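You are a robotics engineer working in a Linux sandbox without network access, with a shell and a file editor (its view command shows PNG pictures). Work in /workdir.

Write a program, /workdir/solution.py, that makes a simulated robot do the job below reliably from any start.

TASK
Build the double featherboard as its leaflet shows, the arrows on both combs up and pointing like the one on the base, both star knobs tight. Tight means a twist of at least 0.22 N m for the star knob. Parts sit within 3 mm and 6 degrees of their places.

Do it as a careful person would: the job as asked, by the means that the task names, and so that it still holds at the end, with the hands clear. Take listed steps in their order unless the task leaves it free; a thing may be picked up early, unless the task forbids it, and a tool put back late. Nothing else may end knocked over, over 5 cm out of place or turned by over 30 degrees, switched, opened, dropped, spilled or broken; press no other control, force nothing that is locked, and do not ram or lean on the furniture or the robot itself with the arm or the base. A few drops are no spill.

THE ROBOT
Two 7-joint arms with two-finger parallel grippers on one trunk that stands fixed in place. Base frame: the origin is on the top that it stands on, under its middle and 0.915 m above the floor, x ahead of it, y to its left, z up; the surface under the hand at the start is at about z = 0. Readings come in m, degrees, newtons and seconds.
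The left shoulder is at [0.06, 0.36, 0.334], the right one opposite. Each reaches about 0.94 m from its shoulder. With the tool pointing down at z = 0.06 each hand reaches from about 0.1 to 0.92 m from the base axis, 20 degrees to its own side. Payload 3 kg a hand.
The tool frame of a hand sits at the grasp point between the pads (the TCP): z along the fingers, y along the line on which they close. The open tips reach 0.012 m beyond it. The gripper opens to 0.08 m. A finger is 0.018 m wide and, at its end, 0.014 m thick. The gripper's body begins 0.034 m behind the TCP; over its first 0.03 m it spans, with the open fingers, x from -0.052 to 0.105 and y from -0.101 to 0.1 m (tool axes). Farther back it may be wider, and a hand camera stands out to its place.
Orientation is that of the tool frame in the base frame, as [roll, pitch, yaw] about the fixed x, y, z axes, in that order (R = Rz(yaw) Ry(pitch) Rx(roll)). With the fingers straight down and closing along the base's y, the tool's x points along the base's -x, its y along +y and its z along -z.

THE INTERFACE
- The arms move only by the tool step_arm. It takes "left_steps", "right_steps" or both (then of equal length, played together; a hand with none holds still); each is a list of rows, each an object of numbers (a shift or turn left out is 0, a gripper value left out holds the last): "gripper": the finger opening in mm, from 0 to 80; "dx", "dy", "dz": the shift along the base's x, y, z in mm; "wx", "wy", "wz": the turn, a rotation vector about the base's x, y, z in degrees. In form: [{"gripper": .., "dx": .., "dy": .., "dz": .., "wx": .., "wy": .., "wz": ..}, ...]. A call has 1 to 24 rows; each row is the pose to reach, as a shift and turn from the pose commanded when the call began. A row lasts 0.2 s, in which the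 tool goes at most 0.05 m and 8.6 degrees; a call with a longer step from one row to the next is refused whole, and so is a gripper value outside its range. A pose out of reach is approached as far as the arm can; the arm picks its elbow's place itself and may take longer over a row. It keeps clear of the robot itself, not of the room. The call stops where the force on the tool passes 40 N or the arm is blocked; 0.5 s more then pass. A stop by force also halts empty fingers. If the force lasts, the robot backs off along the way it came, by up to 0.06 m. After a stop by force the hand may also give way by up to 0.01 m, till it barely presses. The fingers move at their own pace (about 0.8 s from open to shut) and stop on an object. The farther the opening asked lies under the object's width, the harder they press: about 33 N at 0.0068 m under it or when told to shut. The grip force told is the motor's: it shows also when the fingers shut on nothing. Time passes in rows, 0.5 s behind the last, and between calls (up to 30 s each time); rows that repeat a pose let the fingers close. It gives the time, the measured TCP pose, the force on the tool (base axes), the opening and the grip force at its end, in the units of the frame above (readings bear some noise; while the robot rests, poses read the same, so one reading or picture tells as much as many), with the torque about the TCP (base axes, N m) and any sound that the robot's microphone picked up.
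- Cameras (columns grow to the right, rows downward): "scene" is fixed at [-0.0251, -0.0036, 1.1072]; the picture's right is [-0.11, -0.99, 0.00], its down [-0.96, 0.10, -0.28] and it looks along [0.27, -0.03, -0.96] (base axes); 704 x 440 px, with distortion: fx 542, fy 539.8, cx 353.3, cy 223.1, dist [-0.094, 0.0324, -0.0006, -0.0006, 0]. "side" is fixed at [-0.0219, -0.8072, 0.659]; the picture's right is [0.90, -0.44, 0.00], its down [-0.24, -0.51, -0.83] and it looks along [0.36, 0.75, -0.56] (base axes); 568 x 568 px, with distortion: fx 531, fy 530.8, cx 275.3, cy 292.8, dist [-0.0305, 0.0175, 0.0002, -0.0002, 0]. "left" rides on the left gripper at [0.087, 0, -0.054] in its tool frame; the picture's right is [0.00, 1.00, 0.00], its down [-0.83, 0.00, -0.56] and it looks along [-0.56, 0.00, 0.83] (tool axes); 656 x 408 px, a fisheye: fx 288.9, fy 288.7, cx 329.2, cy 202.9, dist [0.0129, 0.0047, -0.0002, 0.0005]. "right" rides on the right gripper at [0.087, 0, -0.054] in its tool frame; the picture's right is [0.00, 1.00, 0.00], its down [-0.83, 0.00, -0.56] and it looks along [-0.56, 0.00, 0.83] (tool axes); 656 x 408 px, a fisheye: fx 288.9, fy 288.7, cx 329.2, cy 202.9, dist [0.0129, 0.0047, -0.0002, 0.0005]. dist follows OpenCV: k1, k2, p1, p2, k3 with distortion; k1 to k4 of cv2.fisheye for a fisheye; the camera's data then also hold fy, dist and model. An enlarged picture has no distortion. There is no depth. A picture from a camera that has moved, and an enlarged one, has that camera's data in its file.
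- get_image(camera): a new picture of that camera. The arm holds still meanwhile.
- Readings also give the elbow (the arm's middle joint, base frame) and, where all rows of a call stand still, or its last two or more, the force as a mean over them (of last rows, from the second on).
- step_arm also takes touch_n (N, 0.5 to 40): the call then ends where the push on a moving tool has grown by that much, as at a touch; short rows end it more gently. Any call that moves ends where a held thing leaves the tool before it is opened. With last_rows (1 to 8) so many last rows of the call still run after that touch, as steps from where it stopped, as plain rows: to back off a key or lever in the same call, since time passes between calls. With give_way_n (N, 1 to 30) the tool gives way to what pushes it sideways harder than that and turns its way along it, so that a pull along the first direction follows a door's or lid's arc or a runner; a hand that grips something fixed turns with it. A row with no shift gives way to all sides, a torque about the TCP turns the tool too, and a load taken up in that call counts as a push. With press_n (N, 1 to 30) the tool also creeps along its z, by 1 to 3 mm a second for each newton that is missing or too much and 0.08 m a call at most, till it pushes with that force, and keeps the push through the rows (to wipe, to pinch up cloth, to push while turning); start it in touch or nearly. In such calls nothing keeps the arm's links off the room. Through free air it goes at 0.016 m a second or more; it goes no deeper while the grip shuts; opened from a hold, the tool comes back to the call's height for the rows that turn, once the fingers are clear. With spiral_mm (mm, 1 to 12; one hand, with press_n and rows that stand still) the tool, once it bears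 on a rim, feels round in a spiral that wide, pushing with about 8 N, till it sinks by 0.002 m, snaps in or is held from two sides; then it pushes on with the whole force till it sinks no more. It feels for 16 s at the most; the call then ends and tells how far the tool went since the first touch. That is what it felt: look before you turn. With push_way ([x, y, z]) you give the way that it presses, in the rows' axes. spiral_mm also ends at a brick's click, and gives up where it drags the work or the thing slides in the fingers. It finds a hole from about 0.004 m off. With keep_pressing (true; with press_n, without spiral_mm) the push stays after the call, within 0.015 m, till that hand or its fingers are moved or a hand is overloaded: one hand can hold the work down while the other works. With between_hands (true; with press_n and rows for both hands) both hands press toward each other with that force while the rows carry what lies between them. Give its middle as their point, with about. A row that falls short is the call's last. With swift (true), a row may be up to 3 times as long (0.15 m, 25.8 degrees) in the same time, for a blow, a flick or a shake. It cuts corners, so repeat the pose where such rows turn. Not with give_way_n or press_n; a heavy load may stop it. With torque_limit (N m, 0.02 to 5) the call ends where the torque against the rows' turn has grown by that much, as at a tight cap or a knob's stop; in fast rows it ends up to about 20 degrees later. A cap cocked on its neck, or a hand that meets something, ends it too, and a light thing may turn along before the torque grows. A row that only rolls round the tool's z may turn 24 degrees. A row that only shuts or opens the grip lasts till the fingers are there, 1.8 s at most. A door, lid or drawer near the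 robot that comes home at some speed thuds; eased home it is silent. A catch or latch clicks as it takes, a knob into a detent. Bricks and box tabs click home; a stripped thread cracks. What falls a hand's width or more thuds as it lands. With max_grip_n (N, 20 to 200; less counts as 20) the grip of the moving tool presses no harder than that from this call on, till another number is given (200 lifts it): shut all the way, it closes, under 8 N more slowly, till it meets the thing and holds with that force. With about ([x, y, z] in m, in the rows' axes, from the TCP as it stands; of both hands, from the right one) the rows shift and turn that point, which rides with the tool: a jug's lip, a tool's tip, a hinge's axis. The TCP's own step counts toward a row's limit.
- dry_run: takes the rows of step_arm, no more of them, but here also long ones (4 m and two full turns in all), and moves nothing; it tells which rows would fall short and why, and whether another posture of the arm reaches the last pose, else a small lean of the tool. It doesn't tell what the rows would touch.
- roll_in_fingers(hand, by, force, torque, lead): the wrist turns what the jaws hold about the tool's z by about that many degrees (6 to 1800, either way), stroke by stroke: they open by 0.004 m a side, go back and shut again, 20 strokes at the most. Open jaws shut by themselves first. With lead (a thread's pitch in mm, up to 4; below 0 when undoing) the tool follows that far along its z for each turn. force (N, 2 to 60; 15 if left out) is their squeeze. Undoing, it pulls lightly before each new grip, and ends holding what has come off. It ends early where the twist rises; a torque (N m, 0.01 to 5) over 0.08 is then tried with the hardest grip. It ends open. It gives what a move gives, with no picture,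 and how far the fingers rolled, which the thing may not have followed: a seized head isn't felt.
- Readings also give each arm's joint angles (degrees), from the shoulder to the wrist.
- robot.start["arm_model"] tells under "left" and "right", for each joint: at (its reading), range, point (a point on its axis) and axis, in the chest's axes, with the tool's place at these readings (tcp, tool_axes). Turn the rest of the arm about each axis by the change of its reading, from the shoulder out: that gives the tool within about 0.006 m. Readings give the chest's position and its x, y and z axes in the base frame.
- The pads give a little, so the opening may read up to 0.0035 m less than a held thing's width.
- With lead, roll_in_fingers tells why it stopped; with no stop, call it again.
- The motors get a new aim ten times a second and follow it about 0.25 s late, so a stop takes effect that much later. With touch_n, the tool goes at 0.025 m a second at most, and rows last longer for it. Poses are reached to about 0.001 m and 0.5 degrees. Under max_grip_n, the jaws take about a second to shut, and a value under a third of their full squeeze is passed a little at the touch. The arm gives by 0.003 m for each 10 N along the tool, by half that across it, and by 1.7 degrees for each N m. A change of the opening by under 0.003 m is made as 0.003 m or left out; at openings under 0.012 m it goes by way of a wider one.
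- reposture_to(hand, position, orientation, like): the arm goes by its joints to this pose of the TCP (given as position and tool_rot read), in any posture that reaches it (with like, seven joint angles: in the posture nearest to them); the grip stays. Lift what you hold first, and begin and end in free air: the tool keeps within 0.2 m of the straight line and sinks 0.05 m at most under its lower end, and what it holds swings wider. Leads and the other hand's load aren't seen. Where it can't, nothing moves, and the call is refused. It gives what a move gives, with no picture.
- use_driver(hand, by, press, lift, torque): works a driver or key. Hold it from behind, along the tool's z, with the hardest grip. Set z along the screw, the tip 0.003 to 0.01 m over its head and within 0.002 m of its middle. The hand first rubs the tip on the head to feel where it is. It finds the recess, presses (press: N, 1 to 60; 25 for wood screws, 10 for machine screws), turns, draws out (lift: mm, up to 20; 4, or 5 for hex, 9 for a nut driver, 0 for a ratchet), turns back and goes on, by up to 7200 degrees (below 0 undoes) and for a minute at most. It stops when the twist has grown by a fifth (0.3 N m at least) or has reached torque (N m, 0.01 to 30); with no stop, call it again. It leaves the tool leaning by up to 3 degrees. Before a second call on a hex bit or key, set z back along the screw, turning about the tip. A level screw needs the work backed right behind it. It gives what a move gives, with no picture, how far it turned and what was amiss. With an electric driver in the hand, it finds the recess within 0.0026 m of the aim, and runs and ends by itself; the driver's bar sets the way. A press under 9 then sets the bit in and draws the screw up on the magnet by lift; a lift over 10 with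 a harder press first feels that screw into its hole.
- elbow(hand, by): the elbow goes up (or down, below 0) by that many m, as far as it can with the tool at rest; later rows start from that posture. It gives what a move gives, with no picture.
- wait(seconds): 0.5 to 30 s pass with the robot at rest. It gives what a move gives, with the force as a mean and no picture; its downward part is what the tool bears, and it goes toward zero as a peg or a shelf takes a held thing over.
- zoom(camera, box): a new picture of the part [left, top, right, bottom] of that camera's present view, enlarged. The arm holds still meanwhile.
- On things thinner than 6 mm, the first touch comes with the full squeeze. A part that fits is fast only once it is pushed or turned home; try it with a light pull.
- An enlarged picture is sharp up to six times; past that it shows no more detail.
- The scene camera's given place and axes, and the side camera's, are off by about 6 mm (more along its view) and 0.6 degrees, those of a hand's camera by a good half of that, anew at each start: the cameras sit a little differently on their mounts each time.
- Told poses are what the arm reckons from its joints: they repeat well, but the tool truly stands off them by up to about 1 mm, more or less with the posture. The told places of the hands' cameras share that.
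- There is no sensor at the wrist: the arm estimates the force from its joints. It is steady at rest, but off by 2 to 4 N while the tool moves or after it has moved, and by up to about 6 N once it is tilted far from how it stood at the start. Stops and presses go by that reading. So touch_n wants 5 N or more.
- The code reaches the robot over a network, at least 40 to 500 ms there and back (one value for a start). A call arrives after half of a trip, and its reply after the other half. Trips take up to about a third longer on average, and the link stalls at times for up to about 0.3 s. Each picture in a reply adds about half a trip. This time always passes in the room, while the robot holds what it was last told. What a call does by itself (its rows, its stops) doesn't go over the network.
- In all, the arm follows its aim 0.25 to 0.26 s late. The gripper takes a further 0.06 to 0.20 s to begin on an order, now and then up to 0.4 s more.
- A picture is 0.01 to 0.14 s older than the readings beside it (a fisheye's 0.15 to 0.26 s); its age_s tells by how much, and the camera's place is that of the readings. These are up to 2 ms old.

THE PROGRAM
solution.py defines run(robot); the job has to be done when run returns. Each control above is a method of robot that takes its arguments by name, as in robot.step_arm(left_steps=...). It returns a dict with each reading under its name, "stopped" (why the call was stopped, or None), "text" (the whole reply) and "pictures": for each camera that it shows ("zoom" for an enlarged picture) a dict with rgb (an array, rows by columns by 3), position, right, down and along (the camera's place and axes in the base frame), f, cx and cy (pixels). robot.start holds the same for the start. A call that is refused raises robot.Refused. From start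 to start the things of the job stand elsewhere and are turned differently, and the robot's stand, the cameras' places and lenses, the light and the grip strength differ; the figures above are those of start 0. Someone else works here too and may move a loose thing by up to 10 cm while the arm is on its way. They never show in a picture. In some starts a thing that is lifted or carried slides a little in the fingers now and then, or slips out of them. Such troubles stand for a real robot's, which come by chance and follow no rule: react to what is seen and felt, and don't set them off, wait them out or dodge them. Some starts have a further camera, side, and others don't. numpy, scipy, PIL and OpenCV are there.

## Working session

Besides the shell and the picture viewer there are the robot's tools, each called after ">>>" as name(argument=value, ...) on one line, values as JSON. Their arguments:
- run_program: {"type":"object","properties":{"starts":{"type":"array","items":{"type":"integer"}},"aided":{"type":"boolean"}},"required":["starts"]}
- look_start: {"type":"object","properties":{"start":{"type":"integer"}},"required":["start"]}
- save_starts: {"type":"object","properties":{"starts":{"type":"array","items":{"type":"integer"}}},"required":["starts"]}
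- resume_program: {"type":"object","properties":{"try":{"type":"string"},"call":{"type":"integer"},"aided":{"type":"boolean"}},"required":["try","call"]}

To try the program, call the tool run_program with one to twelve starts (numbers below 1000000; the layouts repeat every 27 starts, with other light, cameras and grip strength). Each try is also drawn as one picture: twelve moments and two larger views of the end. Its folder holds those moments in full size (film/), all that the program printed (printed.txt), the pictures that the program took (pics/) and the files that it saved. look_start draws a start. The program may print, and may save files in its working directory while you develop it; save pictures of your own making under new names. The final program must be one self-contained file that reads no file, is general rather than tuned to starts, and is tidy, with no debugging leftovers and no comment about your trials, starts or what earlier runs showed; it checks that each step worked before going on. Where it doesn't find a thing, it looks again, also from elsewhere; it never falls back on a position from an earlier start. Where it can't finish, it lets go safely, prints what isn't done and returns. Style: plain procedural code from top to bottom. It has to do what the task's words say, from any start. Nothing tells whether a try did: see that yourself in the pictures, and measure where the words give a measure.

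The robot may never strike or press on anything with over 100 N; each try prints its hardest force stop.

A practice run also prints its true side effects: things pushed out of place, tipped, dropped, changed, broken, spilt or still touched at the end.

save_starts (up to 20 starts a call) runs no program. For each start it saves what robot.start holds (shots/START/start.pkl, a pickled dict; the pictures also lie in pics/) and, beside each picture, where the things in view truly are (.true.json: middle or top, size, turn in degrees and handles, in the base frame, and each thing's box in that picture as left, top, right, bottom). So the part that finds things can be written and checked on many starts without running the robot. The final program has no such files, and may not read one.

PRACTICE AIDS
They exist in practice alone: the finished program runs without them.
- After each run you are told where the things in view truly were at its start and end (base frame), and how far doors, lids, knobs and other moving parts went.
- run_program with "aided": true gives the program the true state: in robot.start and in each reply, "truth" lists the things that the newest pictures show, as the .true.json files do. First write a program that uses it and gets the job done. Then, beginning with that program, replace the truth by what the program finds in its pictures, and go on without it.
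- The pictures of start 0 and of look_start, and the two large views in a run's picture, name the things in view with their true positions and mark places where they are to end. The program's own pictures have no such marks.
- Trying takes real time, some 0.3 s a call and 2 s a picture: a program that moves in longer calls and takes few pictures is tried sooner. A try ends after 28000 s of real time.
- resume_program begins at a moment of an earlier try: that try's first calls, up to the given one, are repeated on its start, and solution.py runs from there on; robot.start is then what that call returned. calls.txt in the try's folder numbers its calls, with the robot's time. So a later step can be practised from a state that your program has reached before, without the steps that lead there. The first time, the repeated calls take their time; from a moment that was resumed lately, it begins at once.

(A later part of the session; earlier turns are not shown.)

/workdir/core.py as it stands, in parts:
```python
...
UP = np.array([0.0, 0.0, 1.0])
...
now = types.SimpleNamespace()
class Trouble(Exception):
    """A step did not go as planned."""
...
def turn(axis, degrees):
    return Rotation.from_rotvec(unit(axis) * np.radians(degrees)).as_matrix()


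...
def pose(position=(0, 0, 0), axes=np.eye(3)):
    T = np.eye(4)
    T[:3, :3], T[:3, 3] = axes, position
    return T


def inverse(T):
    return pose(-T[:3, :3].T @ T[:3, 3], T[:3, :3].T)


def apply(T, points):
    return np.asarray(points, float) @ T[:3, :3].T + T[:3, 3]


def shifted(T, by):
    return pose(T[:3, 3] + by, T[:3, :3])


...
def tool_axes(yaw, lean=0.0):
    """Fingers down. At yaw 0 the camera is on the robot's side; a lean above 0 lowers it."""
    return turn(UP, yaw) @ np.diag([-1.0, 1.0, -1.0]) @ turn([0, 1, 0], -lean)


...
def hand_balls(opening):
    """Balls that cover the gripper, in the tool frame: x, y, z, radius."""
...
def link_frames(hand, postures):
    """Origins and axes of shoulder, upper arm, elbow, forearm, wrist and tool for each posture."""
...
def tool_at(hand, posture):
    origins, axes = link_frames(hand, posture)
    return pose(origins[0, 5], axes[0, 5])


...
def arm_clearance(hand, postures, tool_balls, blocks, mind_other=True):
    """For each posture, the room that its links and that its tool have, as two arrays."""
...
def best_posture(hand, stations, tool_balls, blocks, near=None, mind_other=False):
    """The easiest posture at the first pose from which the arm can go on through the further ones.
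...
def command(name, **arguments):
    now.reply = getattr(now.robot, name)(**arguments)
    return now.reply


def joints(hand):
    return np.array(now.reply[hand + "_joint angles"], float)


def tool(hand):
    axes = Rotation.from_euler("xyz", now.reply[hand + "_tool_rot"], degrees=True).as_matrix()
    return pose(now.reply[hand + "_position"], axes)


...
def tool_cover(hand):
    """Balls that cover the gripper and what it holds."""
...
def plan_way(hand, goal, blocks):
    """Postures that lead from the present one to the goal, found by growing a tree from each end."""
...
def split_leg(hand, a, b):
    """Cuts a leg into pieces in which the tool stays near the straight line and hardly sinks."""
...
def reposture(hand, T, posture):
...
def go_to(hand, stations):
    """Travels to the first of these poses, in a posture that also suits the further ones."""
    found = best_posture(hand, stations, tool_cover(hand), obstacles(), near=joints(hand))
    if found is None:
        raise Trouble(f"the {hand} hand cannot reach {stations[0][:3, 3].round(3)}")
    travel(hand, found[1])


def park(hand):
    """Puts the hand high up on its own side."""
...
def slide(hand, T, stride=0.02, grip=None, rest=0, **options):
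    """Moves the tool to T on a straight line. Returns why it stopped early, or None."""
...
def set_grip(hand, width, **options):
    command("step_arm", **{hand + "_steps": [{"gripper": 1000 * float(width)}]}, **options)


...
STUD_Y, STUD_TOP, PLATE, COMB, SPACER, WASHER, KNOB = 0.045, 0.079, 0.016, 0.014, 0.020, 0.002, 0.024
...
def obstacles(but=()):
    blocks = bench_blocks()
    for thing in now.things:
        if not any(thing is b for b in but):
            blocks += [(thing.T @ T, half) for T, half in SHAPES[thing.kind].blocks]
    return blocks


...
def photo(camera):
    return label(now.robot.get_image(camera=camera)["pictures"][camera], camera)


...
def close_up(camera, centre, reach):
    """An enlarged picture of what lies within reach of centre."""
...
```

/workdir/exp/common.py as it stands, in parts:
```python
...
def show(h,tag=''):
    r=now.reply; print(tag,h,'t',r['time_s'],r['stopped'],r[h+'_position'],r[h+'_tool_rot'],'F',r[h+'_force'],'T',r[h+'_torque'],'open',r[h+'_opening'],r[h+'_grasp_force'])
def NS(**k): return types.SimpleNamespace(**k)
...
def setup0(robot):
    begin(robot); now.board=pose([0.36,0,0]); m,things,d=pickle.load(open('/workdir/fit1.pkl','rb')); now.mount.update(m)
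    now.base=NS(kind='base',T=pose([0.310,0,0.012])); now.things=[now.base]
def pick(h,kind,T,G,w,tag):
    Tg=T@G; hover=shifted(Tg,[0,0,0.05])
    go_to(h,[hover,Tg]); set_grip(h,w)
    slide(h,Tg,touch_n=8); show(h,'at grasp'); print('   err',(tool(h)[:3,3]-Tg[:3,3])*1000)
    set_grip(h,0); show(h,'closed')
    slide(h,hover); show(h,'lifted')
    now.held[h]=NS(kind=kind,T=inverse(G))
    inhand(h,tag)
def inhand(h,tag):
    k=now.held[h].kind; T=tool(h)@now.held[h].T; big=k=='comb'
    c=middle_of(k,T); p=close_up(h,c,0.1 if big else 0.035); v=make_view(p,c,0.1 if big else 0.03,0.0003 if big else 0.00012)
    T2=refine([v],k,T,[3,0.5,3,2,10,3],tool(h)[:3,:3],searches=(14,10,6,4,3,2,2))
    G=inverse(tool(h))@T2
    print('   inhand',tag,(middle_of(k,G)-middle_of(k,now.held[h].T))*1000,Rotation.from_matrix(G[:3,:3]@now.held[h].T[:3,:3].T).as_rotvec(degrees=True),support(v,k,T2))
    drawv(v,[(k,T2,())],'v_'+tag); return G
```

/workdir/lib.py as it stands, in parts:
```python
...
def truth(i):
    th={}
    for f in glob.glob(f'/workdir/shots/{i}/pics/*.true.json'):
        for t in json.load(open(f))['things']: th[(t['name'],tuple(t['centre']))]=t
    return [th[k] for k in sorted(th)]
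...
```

```bash
cd /workdir && cat exp/common.py exp/phys1.py build.py; cat runs/006_start0/printed.txt | head -80; ls runs/006_start0
```

```text
import sys; sys.path.insert(0,'/workdir')
import pickle, time
np.set_printoptions(precision=4,suppress=True,linewidth=160)
def show(h,tag=''):
    r=now.reply; print(tag,h,'t',r['time_s'],r['stopped'],r[h+'_position'],r[h+'_tool_rot'],'F',r[h+'_force'],'T',r[h+'_torque'],'open',r[h+'_opening'],r[h+'_grasp_force'])
def NS(**k): return types.SimpleNamespace(**k)
def drawv(view,items,name):
    im=np.clip(255*(view.image/np.percentile(view.image,99.5))**0.8,0,255).astype(np.uint8)[:,:,::-1].copy()
    for kind,T,others in items:
        for u in visible_edges(view,kind,T,others)[1]: cv2.circle(im,tuple(u.round().astype(int)),1,(0,0,255),-1)
    cv2.imwrite(name+'.png',im)
def setup0(robot):
    begin(robot); now.board=pose([0.36,0,0]); m,things,d=pickle.load(open('/workdir/fit1.pkl','rb')); now.mount.update(m)
    now.base=NS(kind='base',T=pose([0.310,0,0.012])); now.things=[now.base]
def pick(h,kind,T,G,w,tag):
    Tg=T@G; hover=shifted(Tg,[0,0,0.05])
    go_to(h,[hover,Tg]); set_grip(h,w)
    slide(h,Tg,touch_n=8); show(h,'at grasp'); print('   err',(tool(h)[:3,3]-Tg[:3,3])*1000)
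    set_grip(h,0); show(h,'closed')
    slide(h,hover); show(h,'lifted')
    now.held[h]=NS(kind=kind,T=inverse(G))
    inhand(h,tag)
def inhand(h,tag):
    k=now.held[h].kind; T=tool(h)@now.held[h].T; big=k=='comb'
    c=middle_of(k,T); p=close_up(h,c,0.1 if big else 0.035); v=make_view(p,c,0.1 if big else 0.03,0.0003 if big else 0.00012)
    T2=refine([v],k,T,[3,0.5,3,2,10,3],tool(h)[:3,:3],searches=(14,10,6,4,3,2,2))
    G=inverse(tool(h))@T2
    print('   inhand',tag,(middle_of(k,G)-middle_of(k,now.held[h].T))*1000,Rotation.from_matrix(G[:3,:3]@now.held[h].T[:3,:3].T).as_rotvec(degrees=True),support(v,k,T2))
    drawv(v,[(k,T2,())],'v_'+tag); return G
def run(robot):
    setup0(robot); B=now.base.T
    park('left'); h='right'
    G=pose([0.0145,0,0.016],tool_axes(90,10))
    pick(h,'comb',pose([0.2705,0.235,0.02]),G,0.08,'comb')
    Tp=B@pose([0,0,PLATE])@G; top=shifted(Tp,[0,0,0.063+0.008])
    go_to(h,[shifted(top,[0,0,0.02]),Tp]); slide(h,top); inhand(h,'comb_top')
    slide(h,Tp,touch_n=6); show(h,'placed'); print(now.reply['text'])
    set_grip(h,0.08); now.held[h]=None; slide(h,top)
    for i,(xy,y,off) in enumerate([([0.45,-0.34],0.045,[0,0,0]),([0.311,-0.369],-0.045,[0.0015,0,0])]):
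        G=pose([0,0,0.017],tool_axes(0))
        T=pose(xy+[0.012])
        if i==1: G=pose([0,0,0.017],tool_axes(0,-25))
        pick(h,'spacer',T,G,0.04,f'spacer{i}')
        Tp=shifted(B@pose([0,y,PLATE+COMB+0.003+0.004*i])@G,off); top=shifted(Tp,[0,0,0.049+0.005])
        go_to(h,[shifted(top,[0,0,0.02]),Tp]); slide(h,top); inhand(h,f'spacer_top{i}')
        slide(h,Tp,touch_n=6); show(h,'placed'); print('   err',(tool(h)[:3,3]-Tp[:3,3])*1000)
        set_grip(h,0.04); now.held[h]=None; slide(h,top)
    close_up(h,apply(B,[0,0,0.03]),0.1)
import glob,sys
def build(extra='',out='/workdir/solution.py',skip=()):
    s=''.join(open(f).read() for f in sorted(glob.glob('/workdir/src/[a-y]_*.py')) if not any(k in f for k in skip))
    s=s.rstrip('\n')+'\n'
    open(out,'w').write(s+('\n\n'+extra if extra else ''))
if __name__=='__main__':
    build(open(sys.argv[1]).read() if len(sys.argv)>1 else '')
    build('','/workdir/core.py')
at grasp right t 12.5 None [0.285, 0.2342, 0.0352] [179.7, 10.0, -90.0] F [-0.1, -1.2, 1.7] T [0.13, -0.11, -0.05] open 0.0799 0.1
   err [-0.  -0.8 -0.8]
closed right t 14.6 None [0.2849, 0.2342, 0.0351] [179.7, 10.0, -90.0] F [-0.2, -0.9, 1.9] T [0.15, -0.14, -0.03] open 0.0554 33.2
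lifted right t 16.1 None [0.2842, 0.2359, 0.0866] [-179.7, 10.0, -89.9] F [-0.5, -0.1, 0.3] T [-0.03, -0.27, -0.1] open 0.0554 32.9
   inhand comb [-0.6876 -0.644  -0.7686] [ 0.5648 -0.0749 -0.0444] (np.float64(0.7535442582779712), 196)
   inhand comb_top [-0.4521 -0.3493 -0.6316] [0.5444 0.0513 0.0855] (np.float64(0.7782811649749694), 195)
placed right t 24.1 stopped in row 1 (right hand): the force on the tool changed by as much as was asked; the commanded pose now lies on the row's line, as far along as the tool got [0.3238, 0.0001, 0.1044] [-179.7, 9.8, -90.3] F [-0.7, -0.9, 0.2] T [0.05, -0.09, 0.01] open 0.0554 33.4
time_s: 24.1
left_position: [0.42, 0.4201, 0.36]
left_tool_rot: [180.0, -0.2, -179.9]
left_force: [-1.1, 2.2, -0.2]
left_torque: [-0.28, 0.0, -0.08]
left_opening: 0.0799
left_grasp_force: 0.1
left_joint angles: [-0.4, -34.3, -8.1, 147.0, -4.9, 67.3, -5.0]
left_elbow: [-0.0511, 0.371, 0.641]
right_position: [0.3238, 0.0001, 0.1044]
right_tool_rot: [-179.7, 9.8, -90.3]
right_force: [-0.7, -0.9, 0.2]
right_torque: [0.05, -0.09, 0.01]
right_opening: 0.0554
right_grasp_force: 33.4
right_joint angles: [44.5, 8.8, 10.4, 152.0, 19.0, 11.8, -53.4]
right_elbow: [0.1411, -0.259, 0.634]
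right joints allow a turn about the tool's z of: [210.0, -220.0]
chest position: [0.0, -0.0, 0.334]
chest axes: [[1.0, 0.0, 0.0], [0.0, 1.0, 0.0], [0.0, 0.0, 1.0]]
stopped in row 1 (right hand): the force on the tool changed by as much as was asked; the commanded pose now lies on the row's line, as far along as the tool got
at grasp right t 35.1 None [0.4501, -0.3396, 0.0291] [-179.9, 0.0, -179.9] F [0.6, -0.1, 1.4] T [0.01, -0.1, 0.01] open 0.0399 0.0
   err [0.1 0.4 0.1]
closed right t 36.4 None [0.4499, -0.3397, 0.029] [-179.9, 0.0, -179.9] F [0.6, 0.0, 1.1] T [0.0, -0.12, 0.02] open 0.0211 33.0
lifted right t 37.9 None [0.4495, -0.3402, 0.0792] [-179.9, -0.1, -179.9] F [-1.0, -0.5, 0.6] T [0.03, -0.12, -0.04] open 0.0211 32.3
   inhand spacer0 [-0.9832 -0.0723  0.3983] [-0.1455  0.0496  0.0003] (np.float64(0.9325689834079905), 74)
   inhand spacer_top0 [-0.1906  0.2149  0.7142] [-0.0511  0.0899  0.0002] (np.float64(0.9005875199305098), 74)
placed right t 46.1 None [0.3103, 0.0452, 0.0612] [-179.8, -0.1, 180.0] F [0.0, -0.7, 1.1] T [0.02, -0.07, 0.0] open 0.0211 32.5
   err [ 0.3  0.2 -0.8]
at grasp right t 57.0 None [0.3107, -0.3691, 0.0285] [180.0, -25.1, -179.7] F [0.1, 0.7, 1.5] T [-0.09, -0.03, 0.01] open 0.0403 0.0
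   err [-0.3 -0.1 -0.5]
closed right t 58.4 None [0.3107, -0.3691, 0.0285] [-180.0, -25.0, -179.7] F [0.1, 0.6, 1.4] T [-0.08, -0.04, -0.01] open 0.0208 33.1
lifted right t 59.9 None [0.3108, -0.369, 0.0793] [-180.0, -25.2, 179.8] F [0.0, 0.1, 0.2] T [-0.09, -0.18, -0.03] open 0.0208 32.7
   inhand spacer1 [ 0.12   -0.2226 -0.9568] [-0.0675 -0.071  -0.071 ] (np.float64(0.838913772597424), 73)
   inhand spacer_top1 [-0.1422  0.0801 -0.2519] [0.0095 0.1601 0.0099] (np.float64(0.7938755874604414), 74)
placed right t 66.3 stopped in row 2 (right hand): the force on the tool changed by as much as was asked; the commanded pose now lies on the row's line, as far along as the tool got [0.3113, -0.046, 0.107] [180.0, -24.9, 180.0] F [-0.7, 0.4, 2.7] T [-0.15, -0.14, 0.06] open 0.0208 33.1
   err [-0.2 -1.  41. ]
calls.txt
film
film.png
pics
printed.txt
solution.py
v_comb.png
v_comb_top.png
v_spacer0.png
v_spacer1.png
v_spacer_top0.png
v_spacer_top1.png
```

```bash
cd /workdir && cat lib.py dev.py mont.py | head -120; python3 -c "
from lib import *
import json
t=truth(0)
for x in (t if isinstance(t,list) else t.items()): print(x)
"; cat runs/006_start0/calls.txt | head -70
```

```text
import numpy as np, cv2, pickle, json, glob
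from scipy.spatial.transform import Rotation as Rot
def load_start(i): return pickle.load(open(f'/workdir/shots/{i}/start.pkl','rb'))
def load_pic(path):
    path=path.replace('.png','')
    d=json.load(open(path+'.json'))
    d={k:(np.array(v) if isinstance(v,list) else v) for k,v in d.items()}
    d['rgb']=cv2.imread(path+'.png')[:,:,::-1].copy()
    return d
def truth(i):
    th={}
    for f in glob.glob(f'/workdir/shots/{i}/pics/*.true.json'):
        for t in json.load(open(f))['things']: th[(t['name'],tuple(t['centre']))]=t
    return [th[k] for k in sorted(th)]
def camR(p):
    M=np.array([p['right'],p['down'],p['along']],float).T
    u,s,vt=np.linalg.svd(M); return u@vt
def project(p,X):
    c=(np.asarray(X,float)-p['position'])@camR(p)
    x,y,z=c[...,0],c[...,1],c[...,2]
    fy=p.get('fy',p['f']); m=p.get('model')
    if m=='fisheye':
        r=np.hypot(x,y)+1e-12; t=np.arctan2(r,z); k=p['dist']
        td=t*(1+k[0]*t**2+k[1]*t**4+k[2]*t**6+k[3]*t**8); a,b=x*td/r,y*td/r
    else:
        a,b=x/z,y/z
        if m=='radial':
            k1,k2,p1,p2,k3=p['dist']; r2=a*a+b*b; s=1+k1*r2+k2*r2**2+k3*r2**3
            a,b=a*s+2*p1*a*b+p2*(r2+2*a*a), b*s+p1*(r2+2*b*b)+2*p2*a*b
    return np.stack([p['f']*a+p['cx'],fy*b+p['cy']],-1)
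def rays(p,uv):
    uv=np.asarray(uv,float).reshape(-1,1,2)
    K=np.array([[p['f'],0,p['cx']],[0,p.get('fy',p['f']),p['cy']],[0,0,1]]); m=p.get('model')
    if m=='fisheye': n=cv2.fisheye.undistortPoints(uv,K,np.array(p['dist'],float))
    else: n=cv2.undistortPoints(uv,K,np.array(p['dist'],float) if m else None)
    d=np.c_[n.reshape(-1,2),np.ones(len(n))]@camR(p).T
    return d/np.linalg.norm(d,axis=1)[:,None]
def onplane(p,uv,z):
    d=rays(p,uv); return p['position']+d*((z-p['position'][2])/d[:,2])[:,None]
def ortho(p,z,x0,x1,y0,y1,res):
    xs=np.arange(x1,x0,-res); ys=np.arange(y1,y0,-res)
    X=np.stack(np.broadcast_arrays(xs[:,None],ys[None,:],z),-1)
    uv=project(p,X).astype(np.float32)
    return cv2.remap(p['rgb'],uv[...,0],uv[...,1],cv2.INTER_CUBIC)
def fk(model,q):
    R=np.eye(3); t=np.zeros(3); pts=[]
    for P,a,q0,qi in zip(model['point'],model['axis'],model['at'],q):
        P=np.array(P); a=np.array(a)/np.linalg.norm(a)
        pts.append(R@P+t)
        Ri=Rot.from_rotvec(a*np.radians(qi-q0)).as_matrix()
        t=t+R@(P-Ri@P); R=R@Ri
    pts.append(R@np.array(model['tcp'])+t)
    return np.array(pts)+[0,0,0.334], R@np.array(model['tool_axes']).T
import numpy as np, cv2, pickle, os, time
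from scipy.spatial.transform import Rotation as Rot
from lib import *
from kin import *
np.set_printoptions(precision=4,suppress=True)
S={}
def init(robot): S['robot']=robot; S['r']=robot.start
def pose(h):
    r=S['r']
    return np.array(r[h+'_position']), Rot.from_euler('xyz',r[h+'_tool_rot'],degrees=True)
def show(h,tag=''):
    r=S['r']; print(tag,h,'t',r['time_s'],r['stopped'],r[h+'_position'],r[h+'_tool_rot'],'q',r[h+'_joint angles'],'F',r[h+'_force'],'T',r[h+'_torque'],'open',r[h+'_opening'],r[h+'_grasp_force'])
def move(h,p=None,R=None,g=None,v=0.04,hold=0,**kw):
    robot=S['robot']
    while True:
        p0,R0=pose(h)
        d=(np.array(p)-p0) if p is not None else np.zeros(3)
        w=(R*R0.inv()).as_rotvec(degrees=True) if R is not None else np.zeros(3)
        n=int(max(1,np.ceil(np.linalg.norm(d)/v),np.ceil(np.linalg.norm(w)/8)))
        rows=[]
        for i in range(1,min(n,24)+1):
            a=d*i/n*1000;b=w*i/n
            row=dict(dx=a[0],dy=a[1],dz=a[2],wx=b[0],wy=b[1],wz=b[2])
            if g is not None: row['gripper']=g
            rows.append(row)
        rows=(rows+[rows[-1]]*hold)[:24]
        S['r']=robot.step_arm(**{h+'_steps':rows},**kw)
        show(h,'move')
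        if n<=24 or S['r']['stopped']: return S['r']
def grip(h,g,**kw):
    S['r']=S['robot'].step_arm(**{h+'_steps':[dict(gripper=g)]},**kw); show(h,'grip'); return S['r']
def down(yaw=0,pitch=0):
    return Rot.from_euler('z',yaw,degrees=True)*Rot.from_euler('y',pitch,degrees=True)*Rot.from_euler('xyz',[180,0,180],degrees=True)
def jump(h,p,R,wall=0.47):
    Q=ik(h,np.array(p,float),R.as_matrix()); q0=np.array(S['r'][h+'_joint angles'])
    F=frames(h,Q); E=F[2][0]
    c=(((Q-q0)/[1,1,1,1,1.5,1.5,3])**2).sum(1)**.5+2000*np.maximum(0,E[:,1]-wall+0.05)+1000*np.maximum(0,0.5-E[:,2])+10*np.maximum(0,8-np.minimum(Q-LO,HI-Q)).sum(1)
    q=Q[np.argmin(c)]
    print('jump to',q.round(1),'elbow',E[np.argmin(c)])
    S['r']=S['robot'].reposture_to(hand=h,position=list(map(float,p)),orientation=list(R.as_euler('xyz',degrees=True)),like=list(q))
    show(h,'jump'); return S['r']
def zoomat(cam,X,half,pic=None):
    if pic is None: pic=S['robot'].get_image(camera=cam)['pictures'][cam]
    u,v=project(pic,X); H,W=pic['rgb'].shape[:2]
    box=[max(0,u-half),max(0,v-half),min(W,u+half),min(H,v+half)]
    r=S['robot'].zoom(camera=cam,box=[int(b) for b in box]); z=r['pictures']['zoom']
    print('zoom',cam,[int(b) for b in box],r['text'],z['rgb'].shape,z['f'],z['cx'],z['cy'])
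    return z
import sys,cv2,numpy as np
def mont(files,cols,size,out='viz/a.png',gain=True):
    ims=[]
    for f in files:
        im=cv2.imread(f) if isinstance(f,str) else f
        s=size/max(im.shape[:2]); im=cv2.resize(im,None,fx=s,fy=s,interpolation=cv2.INTER_AREA)
        if gain: im=np.clip(255*(im/max(60,np.percentile(im,99.5)))**0.8,0,255).astype(np.uint8)
        if isinstance(f,str): cv2.putText(im,f.split('/')[-1][:-4],(3,14),0,0.45,(0,255,255))
        ims.append(im)
    H=max(i.shape[0] for i in ims); W=max(i.shape[1] for i in ims)
    g=np.zeros((H*((len(ims)+cols-1)//cols),W*cols,3),np.uint8)
    for k,im in enumerate(ims): g[k//cols*H:k//cols*H+im.shape[0],k%cols*W:k%cols*W+im.shape[1]]=im
    cv2.imwrite(out,g)
if __name__=='__main__': mont(sys.argv[3:],int(sys.argv[1]),int(sys.argv[2]))
{'name': 'aluminium spacer', 'centre': [0.311, -0.369, 0.022], 'size': [0.022, 0.022, 0.02], 'yaw': -108.0, 'tilt': 0, 'foot_top_z': [0.012, 0.032], 'box': [50, -77, 93, -35]}
{'name': 'aluminium spacer', 'centre': [0.45, -0.34, 0.022], 'size': [0.022, 0.022, 0.02], 'yaw': -113.0, 'tilt': 0, 'foot_top_z': [0.012, 0.032], 'box': [77, 13, 106, 42]}
{'name': 'blue kit board', 'centre': [0.36, 0.0, 0.01], 'size': [0.76, 0.31, 0.02], 'yaw': -90.0, 'tilt': 0, 'foot_top_z': [0.0, 0.02], 'box': [7, -65, 656, 106]}
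{'name': 'brass washer', 'centre': [0.27, -0.235, 0.021], 'size': [0.024, 0.024, 0.002], 'yaw': 180.0, 'tilt': 0, 'foot_top_z': [0.02, 0.022]}
{'name': 'brass washer', 'centre': [0.36, -0.235, 0.021], 'size': [0.024, 0.024, 0.002], 'yaw': 180.0, 'tilt': 0, 'foot_top_z': [0.02, 0.022], 'box': [134, -72, 163, -44]}
{'name': 'dowel box lid', 'centre': [0.32, -0.641, 0.068], 'size': [0.174, 0.124, 0.013], 'yaw': -96.0, 'tilt': 0, 'foot_top_z': [0.061, 0.074]}
{'name': 'ear defenders', 'centre': [0.58, -0.516, 0.041], 'size': [0.126, 0.191, 0.082], 'yaw': -90.0, 'tilt': 0, 'foot_top_z': [0.0, 0.082], 'handles': [[0.67, -0.516, 0.017]], 'box': [-6, 56, 77, 174]}
{'name': 'featherboard base', 'centre': [0.287, 0.0, 0.051], 'size': [0.17, 0.074, 0.079], 'yaw': -90.0, 'tilt': 0, 'foot_top_z': [0.012, 0.091], 'box': [261, -129, 432, -103]}
{'name': 'featherboard leaflet', 'centre': [0.638, 0.24, 0.133], 'size': [0.42, 0.193, 0.265], 'yaw': -91.0, 'tilt': 0, 'foot_top_z': [0.0, 0.265], 'box': [360, 57, 659, 342]}
{'name': 'fixings box latch', 'centre': [0.464, -0.691, 0.141], 'handles': [[0.463, -0.691, 0.171]], 'moves': 'turns', 'axis': [0.0, -1.0, 0.0], 'pivot': [0.463, -0.691, 0.108], 'now': 0.0, 'shut_open': [0.0, 100.0]}
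{'name': 'maple featherboard comb', 'centre': [0.285, 0.234, 0.027], 'size': [0.152, 0.056, 0.014], 'yaw': -90.0, 'tilt': 0, 'foot_top_z': [0.02, 0.034], 'box': [473, -113, 584, -57]}
{'name': 'maple featherboard comb', 'centre': [0.415, 0.234, 0.027], 'size': [0.152, 0.056, 0.014], 'yaw': -90.0, 'tilt': 180, 'foot_top_z': [0.02, 0.034], 'box': [464, -55, 591, 33]}
{'name': 'star knob', 'centre': [0.211, -0.208, 0.024], 'size': [0.036, 0.039, 0.024], 'yaw': -163.0, 'tilt': 0, 'foot_top_z': [0.012, 0.036]}
{'name': 'star knob', 'centre': [0.367, -0.086, 0.024], 'size': [0.036, 0.039, 0.024], 'yaw': 94.0, 'tilt': 0, 'foot_top_z': [0.012, 0.036], 'box': [240, -101, 287, -62]}
{'name': 'steel bench weight', 'centre': [0.32, -0.641, 0.101], 'size': [0.084, 0.084, 0.054], 'yaw': -90.0, 'tilt': 0, 'foot_top_z': [0.074, 0.128]}
{'name': 'trivet leaflet', 'centre': [0.631, -0.2, 0.133], 'size': [0.42, 0.193, 0.265], 'yaw': -90.0, 'tilt': 0, 'foot_top_z': [0.0, 0.265], 'box': [0, 55, 370, 336]}
1 2.7 s reposture_to
2 5.6 s reposture_to
3 7.7 s reposture_to
4 9.6 s step_arm
5 12.5 s step_arm
6 14.6 s step_arm
7 16.1 s step_arm
8 16.5 s get_image
9 18.2 s reposture_to
10 20.4 s reposture_to
11 21.6 s step_arm
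12 22.0 s get_image
13 24.1 s step_arm
14 25.4 s step_arm
15 26.7 s step_arm
16 28.1 s reposture_to
17 30.6 s reposture_to
18 32.1 s step_arm
19 35.1 s step_arm
20 36.4 s step_arm
21 37.9 s step_arm
22 38.3 s zoom
23 41.2 s reposture_to
24 42.3 s step_arm
25 42.7 s zoom
26 46.1 s step_arm
27 47.4 s step_arm
28 49.0 s step_arm
29 50.4 s reposture_to
30 52.9 s reposture_to
31 54.1 s step_arm
32 57.0 s step_arm
33 58.4 s step_arm
34 59.9 s step_arm
35 60.3 s zoom
36 62.6 s reposture_to
37 63.8 s step_arm
38 64.2 s zoom
39 66.3 s step_arm
40 68.0 s step_arm
41 69.1 s step_arm
42 69.5 s zoom
```

View /workdir/start0/pics/000_scene.png

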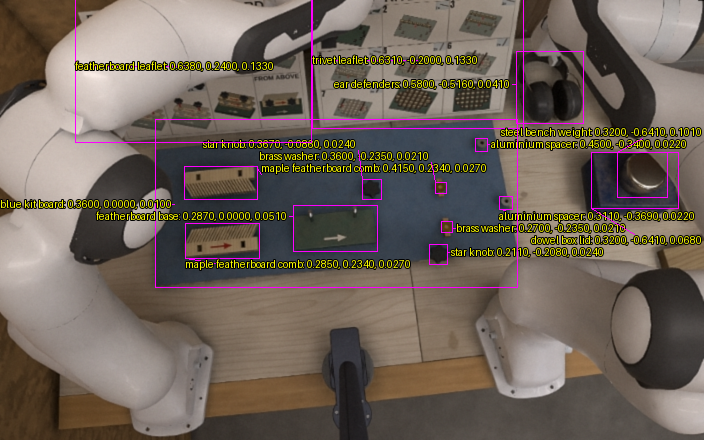

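```bash
cd /workdir && cat > exp/phys2.py <<'EOF'
def insert(h,Tp,rise,tag):
    top=shifted(Tp,[0,0,rise])
    go_to(h,[shifted(top,[0,0,0.02]),Tp]); slide(h,top,rest=1); show(h,'top'); print('   err',(tool(h)[:3,3]-top[:3,3])*1000)
    inhand(h,tag)
    s=slide(h,Tp,touch_n=12); show(h,'placed'); print('   err',(tool(h)[:3,3]-Tp[:3,3])*1000)
    if tool(h)[2,3]>Tp[2,3]+0.006:
        command('step_arm',**{h+'_steps':[{}]*3},press_n=9,spiral_mm=4,push_way=[0,0,-1]); show(h,'spiral'); print(now.reply['text'][-400:]); print('   err',(tool(h)[:3,3]-Tp[:3,3])*1000)
        if tool(h)[2,3]>Tp[2,3]+0.006: raise Trouble('not in')
    return top
def stage1():
    B=now.base.T
    park('left'); h='right'
    G=pose([0.0145,0,0.016],tool_axes(90,10))
    pick(h,'comb',pose([0.2705,0.235,0.02]),G,0.08,'comb')
    top=insert(h,B@pose([0,0,PLATE])@G,0.071,'comb_top')
    set_grip(h,0.08); now.held[h]=None; slide(h,top)
    for i,(xy,y,off) in enumerate([([0.45,-0.34],0.045,[0.0015,0,0]),([0.311,-0.369],-0.045,[0.002,0.002,0])]):
        G=pose([0,0,0.017],tool_axes(0))
        T=pose(xy+[0.012])
        pick(h,'spacer',T,G,0.04,f'spacer{i}')
        top=insert(h,shifted(B@pose([0,y,PLATE+COMB])@G,off),0.054,f'spacer_top{i}')
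        set_grip(h,0.04); now.held[h]=None; slide(h,top)
def stage2():
    B=now.base.T
    park('right')
    F=pose([0.029,0,0.014],turn([0,1,0],180))
    Tc=pose([0.429,0.235,0.034],turn([0,1,0],180))
    best=None
    for gy in (-0.03,0.03):
      for gyaw in (90,-90):
        Gg=F@pose([0.0145,gy,0.016],tool_axes(gyaw,0))
        a=best_posture('left',[shifted(Tc@Gg,[0,0,0.05]),Tc@Gg],hand_balls(0.08),obstacles())
        if a is None: continue
        for tyaw in (90,-90):
          Gt=pose([0.0145,0,0.016],tool_axes(tyaw,0))
          Tp=B@pose([0,0,0.05])@Gt
          b=best_posture('right',[shifted(Tp,[0,0,0.06]),Tp],hand_balls(0.08),obstacles())
          if b is None: continue
          for spin in (0,90,180,270):
            H=pose([0.45,0,0.3],turn([1,0,0],90)@turn(UP,spin))
            c=best_posture('left',[H@Gg,H@Gg@pose([0,0,-0.05])],hand_balls(0.08),obstacles())
            d=best_posture('right',[H@Gt@pose([0,0,-0.05]),H@Gt],hand_balls(0.08),obstacles())
            if c is None or d is None: continue
            cost=a[0]+b[0]+c[0]+d[0]; print(gy,gyaw,tyaw,spin,a[0],b[0],c[0],d[0])
            if best is None or cost<best[0]: best=(cost,Gg,Gt,H)
    _,Gg,Gt,H=best
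    pick('left','comb',Tc,Gg,0.08,'comb2')
    go_to('left',[H@Gg,H@Gg@pose([0,0,-0.05])]); now.free_to_park['left']=False
    set_grip('right',0.08)
    go_to('right',[H@Gt@pose([0,0,-0.07]),H@Gt])
    photo('scene'); photo('right')
    slide('right',H@Gt,touch_n=8); show('right','at comb'); show('left')
    set_grip('right',0); show('right','closed'); show('left')
    photo('scene')
    set_grip('left',0.08); now.held['left']=None; now.held['right']=NS(kind='comb',T=inverse(Gt)); show('right','alone')
    slide('left',tool('left')@pose([0,0,-0.07])); now.free_to_park['left']=True
    now.free_to_park['right']=False; park('left'); now.free_to_park['right']=True
    h='right'; inhand(h,'comb2b')
    top=insert(h,B@pose([0,0,0.05])@Gt,0.037,'comb2_top')
    set_grip(h,0.08); now.held[h]=None; slide(h,shifted(top,[0,0,0.02]))
def stage3():
    B=now.base.T; h='right'
    for i,(x,y) in enumerate([(0.27,0.045),(0.36,-0.045)]):
        G=pose([0,0,0.0105],tool_axes(0))
        pick(h,'washer',pose([x,-0.235,0.02]),pose([0,0,0.008],tool_axes(0)),0.04,f'washer{i}')
        top=insert(h,B@pose([0,y,0.064])@G,0.02,f'washer_top{i}')
        set_grip(h,0.04); now.held[h]=None; slide(h,shifted(top,[0,0,0.02]))
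    close_up(h,apply(B,[0,0,0.06]),0.1)
def run(robot):
    setup0(robot)
    stage1(); stage2(); stage3()
EOF
cat exp/common.py exp/phys2.py > exp/_x.py; python3 build.py exp/_x.py
```

```text
(no output)
```

>>> run_program(starts=[0])

```text
start 0: the program crashed; ended at 70 s after 37 calls; force stops 0; side effects: feather spacer1 is still touched; picture: runs/007_start0/film.png
truly, at the start (base frame, m): maple featherboard comb middle [0.285, 0.234, 0.027], turned -90.0 degrees; aluminium spacer middle [0.45, -0.34, 0.022], turned -113.0 degrees; brass washer middle [0.27, -0.235, 0.021], turned 180.0 degrees; maple featherboard comb middle [0.415, 0.234, 0.027], turned -90.0 degrees; aluminium spacer middle [0.311, -0.369, 0.022], turned -108.0 degrees; brass washer middle [0.36, -0.235, 0.021], turned 180.0 degrees; star knob middle [0.211, -0.208, 0.024], turned -163.0 degrees; star knob middle [0.367, -0.086, 0.024], turned 94.0 degrees; trivet leaflet middle [0.631, -0.2, 0.133], turned -90.0 degrees; fixings box latch middle [0.464, -0.691, 0.141], turned to 0.0 degrees (shut 0.0, open 100.0); ear defenders middle [0.58, -0.516, 0.041], turned -90.0 degrees; featherboard leaflet middle [0.638, 0.24, 0.133], turned -91.0 degrees; steel bench weight middle [0.32, -0.641, 0.101], turned -90.0 degrees; dowel box lid middle [0.32, -0.641, 0.068], turned -96.0 degrees; blue kit board middle [0.36, 0.0, 0.01], turned -90.0 degrees; featherboard base middle [0.287, 0.0, 0.051], turned -90.0 degrees
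truly, at the end (base frame, m): maple featherboard comb middle [0.325, -0.001, 0.035], turned -90.0 degrees; aluminium spacer middle [0.31, 0.045, 0.052], turned -112.0 degrees; brass washer middle [0.27, -0.235, 0.021], turned 180.0 degrees; maple featherboard comb middle [0.415, 0.234, 0.027], turned -90.0 degrees; aluminium spacer middle [0.311, -0.37, 0.072], turned -108.0 degrees; brass washer middle [0.36, -0.235, 0.021], turned 180.0 degrees; star knob middle [0.211, -0.208, 0.024], turned -163.0 degrees; star knob middle [0.368, -0.086, 0.024], turned 91.0 degrees; dowel box lid middle [0.32, -0.641, 0.068], turned -96.0 degrees; steel bench weight middle [0.32, -0.641, 0.101], turned -90.0 degrees; dowel box middle [0.32, -0.641, 0.03], turned -96.0 degrees; ear defenders middle [0.58, -0.516, 0.041], turned -90.0 degrees; trivet leaflet middle [0.631, -0.2, 0.133], turned -90.0 degrees; fixings box latch middle [0.464, -0.691, 0.141], turned to 0.0 degrees (shut 0.0, open 100.0); featherboard base middle [0.287, 0.0, 0.051], turned -90.0 degrees; blue kit board middle [0.36, 0.0, 0.01], turned -90.0 degrees
truly, parts that move: fixings box latch turns from 0 (shut) to 100 (open) degrees: 0 at the start, 0 to 0 on the way, 0 at the end
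593] [179.8, 0.0, 180.0] F [-5.9, -0.7, 1.5] T [0.01, -0.34, -0.07] open 0.0211 33.5
   err [-0.8  0.3  0.3]
at grasp right t 65.6 None [0.3106, -0.3683, 0.029] [-179.9, -0.2, 179.8] F [0.4, -0.3, 1.3] T [-0.09, -0.1, 0.1] open 0.0403 0.1
   err [-0.4  0.7  0. ]
closed right t 67.3 None [0.3105, -0.3684, 0.0291] [-179.8, 0.1, 179.9] F [0.5, -0.8, 1.4] T [-0.04, -0.13, 0.09] open 0.0208 33.4
lifted right t 68.9 None [0.3111, -0.3691, 0.0785] [179.9, -0.1, -179.9] F [-1.0, 0.1, 1.0] T [0.04, -0.15, 0.01] open 0.0208 32.3
   inhand spacer1 [-0.4286 -0.2474 -0.3125] [ 0.0258  0.3428 -0.0003] (np.float64(0.9173216589172488), 73)
Traceback (most recent call last):
  File "solution.py", line 358, in reposture
    command("reposture_to", hand=hand, position=T[:3, 3].tolist(), orientation=angles.tolist(), like=posture.tolist())
    ~~~~~~~^^^^^^^^^^^^^^^^^^^^^^^^^^^^^^^^^^^^^^^^^^^^^^^^^^^^^^^^^^^^^^^^^^^^^^^^^^^^^^^^^^^^^^^^^^^^^^^^^^^^^^^^^^^
  File "solution.py", line 263, in command
    now.reply = getattr(now.robot, name)(**arguments)
                ~~~~~~~~~~~~~~~~~~~~~~~~^^^^^^^^^^^^^
Refused: it found no way there; nothing moved

During handling of the above exception, another exception occurred:

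Traceback (most recent call last):
  File "solution.py", line 907, in run
    stage1(); stage2(); stage3()
    ~~~~~~^^
  File "solution.py", line 857, in stage1
    top=insert(h,shifted(B@pose([0,y,PLATE+COMB])@G,off),0.054,f'spacer_top{i}')
  File "solution.py", line 839, in insert
    go_to(h,[shifted(top,[0,0,0.02]),Tp]); slide(h,top,rest=1); show(h,'top'); print('   err',(tool(h)[:3,3]-top[:3,3])*1000)
    ~~~~~^^^^^^^^^^^^^^^^^^^^^^^^^^^^^^^^
  File "solution.py", line 384, in go_to
    travel(hand, found[1])
    ~~~~~~^^^^^^^^^^^^^^^^
  File "solution.py", line 376, in travel
    reposture(hand, tool_at(hand, q), q)
    ~~~~~~~~~^^^^^^^^^^^^^^^^^^^^^^^^^^^
  File "solution.py", line 360, in reposture
    raise Trouble(f"the {hand} arm refuses a posture: {refusal}")
<run_path>.Trouble: the right arm refuses a posture: it found no way there; nothing moved
```

```bash
cd /workdir && head -40 runs/007_start0/printed.txt; cat runs/007_start0/calls.txt | tail -16
```

```text
at grasp right t 12.5 None [0.2846, 0.2345, 0.0355] [179.7, 10.0, -90.0] F [-0.1, -0.8, 2.2] T [0.08, -0.13, -0.02] open 0.0799 0.1
   err [-0.4 -0.5 -0.5]
closed right t 14.6 None [0.2847, 0.2346, 0.0358] [179.7, 10.0, -90.0] F [-0.2, -0.5, 2.4] T [0.13, -0.15, -0.01] open 0.0554 33.1
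lifted right t 16.1 None [0.2851, 0.2348, 0.0854] [-179.7, 10.1, -89.9] F [-0.4, -0.4, 0.3] T [-0.05, -0.26, -0.09] open 0.0554 32.8
   inhand comb [-0.6919 -0.3208 -0.8651] [ 0.5077 -0.0066  0.0155] (np.float64(0.7540364651704856), 197)
top right t 22.3 None [0.3246, 0.0008, 0.1147] [179.8, 10.0, -89.9] F [-0.4, 0.2, 0.5] T [-0.09, -0.21, 0.0] open 0.0554 33.0
   err [ 0.1  0.8 -0.3]
   inhand comb_top [-0.477  -0.3787 -0.1212] [0.6615 0.0184 0.0402] (np.float64(0.7781434383953061), 195)
placed right t 27.1 None [0.3248, -0.0001, 0.0442] [-179.7, 9.9, -90.3] F [-1.2, -0.5, 0.9] T [0.0, -0.26, -0.01] open 0.0554 32.7
   err [ 0.3 -0.1  0.2]
at grasp right t 38.2 None [0.4504, -0.3401, 0.029] [180.0, -0.1, -179.7] F [-0.6, -0.3, 1.0] T [-0.02, -0.23, 0.06] open 0.0399 0.1
   err [ 0.4 -0.1  0. ]
closed right t 39.7 None [0.4503, -0.34, 0.0289] [180.0, -0.1, -179.7] F [-0.5, -0.3, 1.2] T [-0.01, -0.22, 0.06] open 0.0211 33.3
lifted right t 41.3 None [0.4492, -0.34, 0.0798] [-180.0, 0.1, 179.8] F [-1.1, 0.5, 0.5] T [-0.16, -0.3, 0.01] open 0.0211 32.9
   inhand spacer0 [-0.6276 -0.1294 -0.0545] [-0.0628  0.0694  0.0002] (np.float64(0.9299127915581096), 74)
top right t 46.1 None [0.3115, 0.0445, 0.1127] [179.8, 0.0, 180.0] F [0.2, -0.9, 0.9] T [0.03, -0.01, -0.06] open 0.0211 32.8
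   err [ 0.  -0.5 -0.3]
   inhand spacer_top0 [-0.167  -0.0496  0.0679] [-0.0964  0.1222  0.0004] (np.float64(0.857474875845336), 74)
placed right t 49.9 None [0.3107, 0.0453, 0.0593] [179.8, 0.0, 180.0] F [-5.9, -0.7, 1.5] T [0.01, -0.34, -0.07] open 0.0211 33.5
   err [-0.8  0.3  0.3]
at grasp right t 65.6 None [0.3106, -0.3683, 0.029] [-179.9, -0.2, 179.8] F [0.4, -0.3, 1.3] T [-0.09, -0.1, 0.1] open 0.0403 0.1
   err [-0.4  0.7  0. ]
closed right t 67.3 None [0.3105, -0.3684, 0.0291] [-179.8, 0.1, 179.9] F [0.5, -0.8, 1.4] T [-0.04, -0.13, 0.09] open 0.0208 33.4
lifted right t 68.9 None [0.3111, -0.3691, 0.0785] [179.9, -0.1, -179.9] F [-1.0, 0.1, 1.0] T [0.04, -0.15, 0.01] open 0.0208 32.3
   inhand spacer1 [-0.4286 -0.2474 -0.3125] [ 0.0258  0.3428 -0.0003] (np.float64(0.9173216589172488), 73)
Traceback (most recent call last):
  File "solution.py", line 358, in reposture
    command("reposture_to", hand=hand, position=T[:3, 3].tolist(), orientation=angles.tolist(), like=posture.tolist())
    ~~~~~~~^^^^^^^^^^^^^^^^^^^^^^^^^^^^^^^^^^^^^^^^^^^^^^^^^^^^^^^^^^^^^^^^^^^^^^^^^^^^^^^^^^^^^^^^^^^^^^^^^^^^^^^^^^^
  File "solution.py", line 263, in command
    now.reply = getattr(now.robot, name)(**arguments)
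                ~~~~~~~~~~~~~~~~~~~~~~~~^^^^^^^^^^^^^
Refused: it found no way there; nothing moved

During handling of the above exception, another exception occurred:
21 41.3 s step_arm
22 41.7 s zoom
23 44.8 s reposture_to
24 46.1 s step_arm
25 46.5 s zoom
26 49.9 s step_arm
27 51.6 s step_arm
28 53.2 s step_arm
29 54.7 s reposture_to
30 58.2 s reposture_to
31 61.6 s reposture_to
32 62.7 s step_arm
33 65.6 s step_arm
34 67.3 s step_arm
35 68.9 s step_arm
36 69.3 s zoom
```

```bash
cd /workdir && cat > exp/t1.py <<'EOF'
def run(robot):
    now.robot=robot
    st=pickle.load(open('/workdir/shots/0/start.pkl','rb'))
    r=robot.start; robot.start=st; setup0(robot); now.reply=r
    h='right'; G=pose([0,0,0.017],tool_axes(0)); now.held[h]=NS(kind='spacer',T=inverse(G))
    Tp=now.base.T@pose([0,-0.045,0.03])@G; top=shifted(Tp,[0,0,0.074])
    f=best_posture(h,[top,Tp],tool_cover(h),obstacles(),near=joints(h))
    print(joints(h),f)
    print(arm_clearance(h,joints(h),tool_cover(h),obstacles()))
    way=plan_way(h,f[1],obstacles()); print(way)
    a=joints(h)
    for q in way:
        print(split_leg(h,a,q)); print(link_frames(h,np.linspace(a,q,11))[0][:,5]); a=q
    a=joints(h)
    for s in (1,0.5,0.25,0.12):
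        q=a+(way[0]-a)*s
        try:
            reposture(h,tool_at(h,q),q); print('ok',s,q,joints(h)); break
        except Trouble as e: print(s,e)
EOF
cat exp/common.py exp/t1.py > exp/_x.py; python3 build.py exp/_x.py
```

```text
(no output)
```

>>> resume_program(try="007_start0", call=35)

```text
start 0: the program ran to its end; ended at 72 s after 3 calls; force stops 0; side effects: feather spacer1 is still touched; picture: runs/008_start0/film.png
truly, at the start (base frame, m): maple featherboard comb middle [0.285, 0.234, 0.027], turned -90.0 degrees; aluminium spacer middle [0.45, -0.34, 0.022], turned -113.0 degrees; brass washer middle [0.27, -0.235, 0.021], turned 180.0 degrees; maple featherboard comb middle [0.415, 0.234, 0.027], turned -90.0 degrees; aluminium spacer middle [0.311, -0.369, 0.022], turned -108.0 degrees; brass washer middle [0.36, -0.235, 0.021], turned 180.0 degrees; star knob middle [0.211, -0.208, 0.024], turned -163.0 degrees; star knob middle [0.367, -0.086, 0.024], turned 94.0 degrees; trivet leaflet middle [0.631, -0.2, 0.133], turned -90.0 degrees; fixings box latch middle [0.464, -0.691, 0.141], turned to 0.0 degrees (shut 0.0, open 100.0); ear defenders middle [0.58, -0.516, 0.041], turned -90.0 degrees; featherboard leaflet middle [0.638, 0.24, 0.133], turned -91.0 degrees; steel bench weight middle [0.32, -0.641, 0.101], turned -90.0 degrees; dowel box lid middle [0.32, -0.641, 0.068], turned -96.0 degrees; blue kit board middle [0.36, 0.0, 0.01], turned -90.0 degrees; featherboard base middle [0.287, 0.0, 0.051], turned -90.0 degrees
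truly, at the end (base frame, m): maple featherboard comb middle [0.325, -0.001, 0.035], turned -90.0 degrees; aluminium spacer middle [0.31, 0.045, 0.052], turned -112.0 degrees; brass washer middle [0.27, -0.235, 0.021], turned 180.0 degrees; maple featherboard comb middle [0.415, 0.234, 0.027], turned -90.0 degrees; aluminium spacer middle [0.413, -0.323, 0.085], turned -108.0 degrees; brass washer middle [0.36, -0.235, 0.021], turned 180.0 degrees; star knob middle [0.211, -0.208, 0.024], turned -163.0 degrees; star knob middle [0.368, -0.086, 0.024], turned 91.0 degrees; ear defenders middle [0.58, -0.516, 0.041], turned -90.0 degrees; trivet leaflet middle [0.631, -0.2, 0.133], turned -90.0 degrees; steel bench weight middle [0.32, -0.641, 0.101], turned -90.0 degrees; dowel box lid middle [0.32, -0.641, 0.068], turned -96.0 degrees; dowel box middle [0.32, -0.641, 0.03], turned -96.0 degrees; blue kit board middle [0.36, 0.0, 0.01], turned -90.0 degrees; featherboard base middle [0.287, 0.0, 0.051], turned -90.0 degrees; featherboard leaflet middle [0.638, 0.24, 0.133], turned -91.0 degrees
truly, parts that move: fixings box latch turns from 0 (shut) to 100 (open) degrees: 0 at the start, 0 to 0 on the way, 0 at the end
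[ -41.    15.    48.9  154.   144.6  -19.5 -139.3] (np.float64(67.4497077977513), array([  2.11  ,  -2.0069,  50.158 , 155.9523,   3.597 ,  25.3775,  49.    ]))
(array([0.1232]), array([0.0485]))
[array([  2.11  ,  -2.0069,  50.158 , 155.9523,   3.597 ,  25.3775,  49.    ])]
[array([-19.445 ,   6.4966,  49.529 , 154.9761,  74.0985,   2.9388, -45.15  ]), array([  2.11  ,  -2.0069,  50.158 , 155.9523,   3.597 ,  25.3775,  49.    ])]
[[ 0.3108 -0.3689  0.0785]
 [ 0.3534 -0.3635  0.0801]
 [ 0.3938 -0.3408  0.0868]
 [ 0.4256 -0.3031  0.0966]
 [ 0.4439 -0.2549  0.1076]
 [ 0.4466 -0.2022  0.1178]
 [ 0.434  -0.1512  0.1259]
 [ 0.409  -0.1075  0.131 ]
 [ 0.3764 -0.0747  0.1333]
 [ 0.3416 -0.0542  0.1335]
 [ 0.31   -0.045   0.133 ]]
1 the right arm refuses a posture: it found no way there; nothing moved
0.5 the right arm refuses a posture: it found no way there; nothing moved
ok 0.25 [-30.2225  10.7483  49.2145 154.4881 109.3492  -8.2806 -92.225 ] [-31.6  11.7  50.  152.9 114.7  -9.3 -98.4]
```

```bash
cd /workdir && cat > exp/t1.py <<'EOF'
def run(robot):
    now.robot=robot
    st=pickle.load(open('/workdir/shots/0/start.pkl','rb'))
    r=robot.start; robot.start=st; setup0(robot); now.reply=r
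    h='right'; G=pose([0,0,0.017],tool_axes(0)); now.held[h]=NS(kind='spacer',T=inverse(G))
    a=joints(h); b=np.array([  2.11  ,  -2.0069,  50.158 , 155.9523,   3.597 ,  25.3775,  49.    ])
    for s in (0.1,0.2,0.3,0.35,0.4,0.45,0.5,0.55,0.6,0.7,0.8,1):
        q=a+(b-a)*s
        try:
            reposture(h,tool_at(h,q),q); print('ok',s,q,joints(h))
        except Trouble as e: print(s,q,e)
    for s in (0.0,0.5,1,0.5,0):
        q=a+(b-a)*s
        try:
            reposture(h,tool_at(h,q),q); print('ok',s,q,joints(h))
        except Trouble as e: print(s,q,e)
EOF
cat exp/common.py exp/t1.py > exp/_x.py; python3 build.py exp/_x.py
```

```text
(no output)
```

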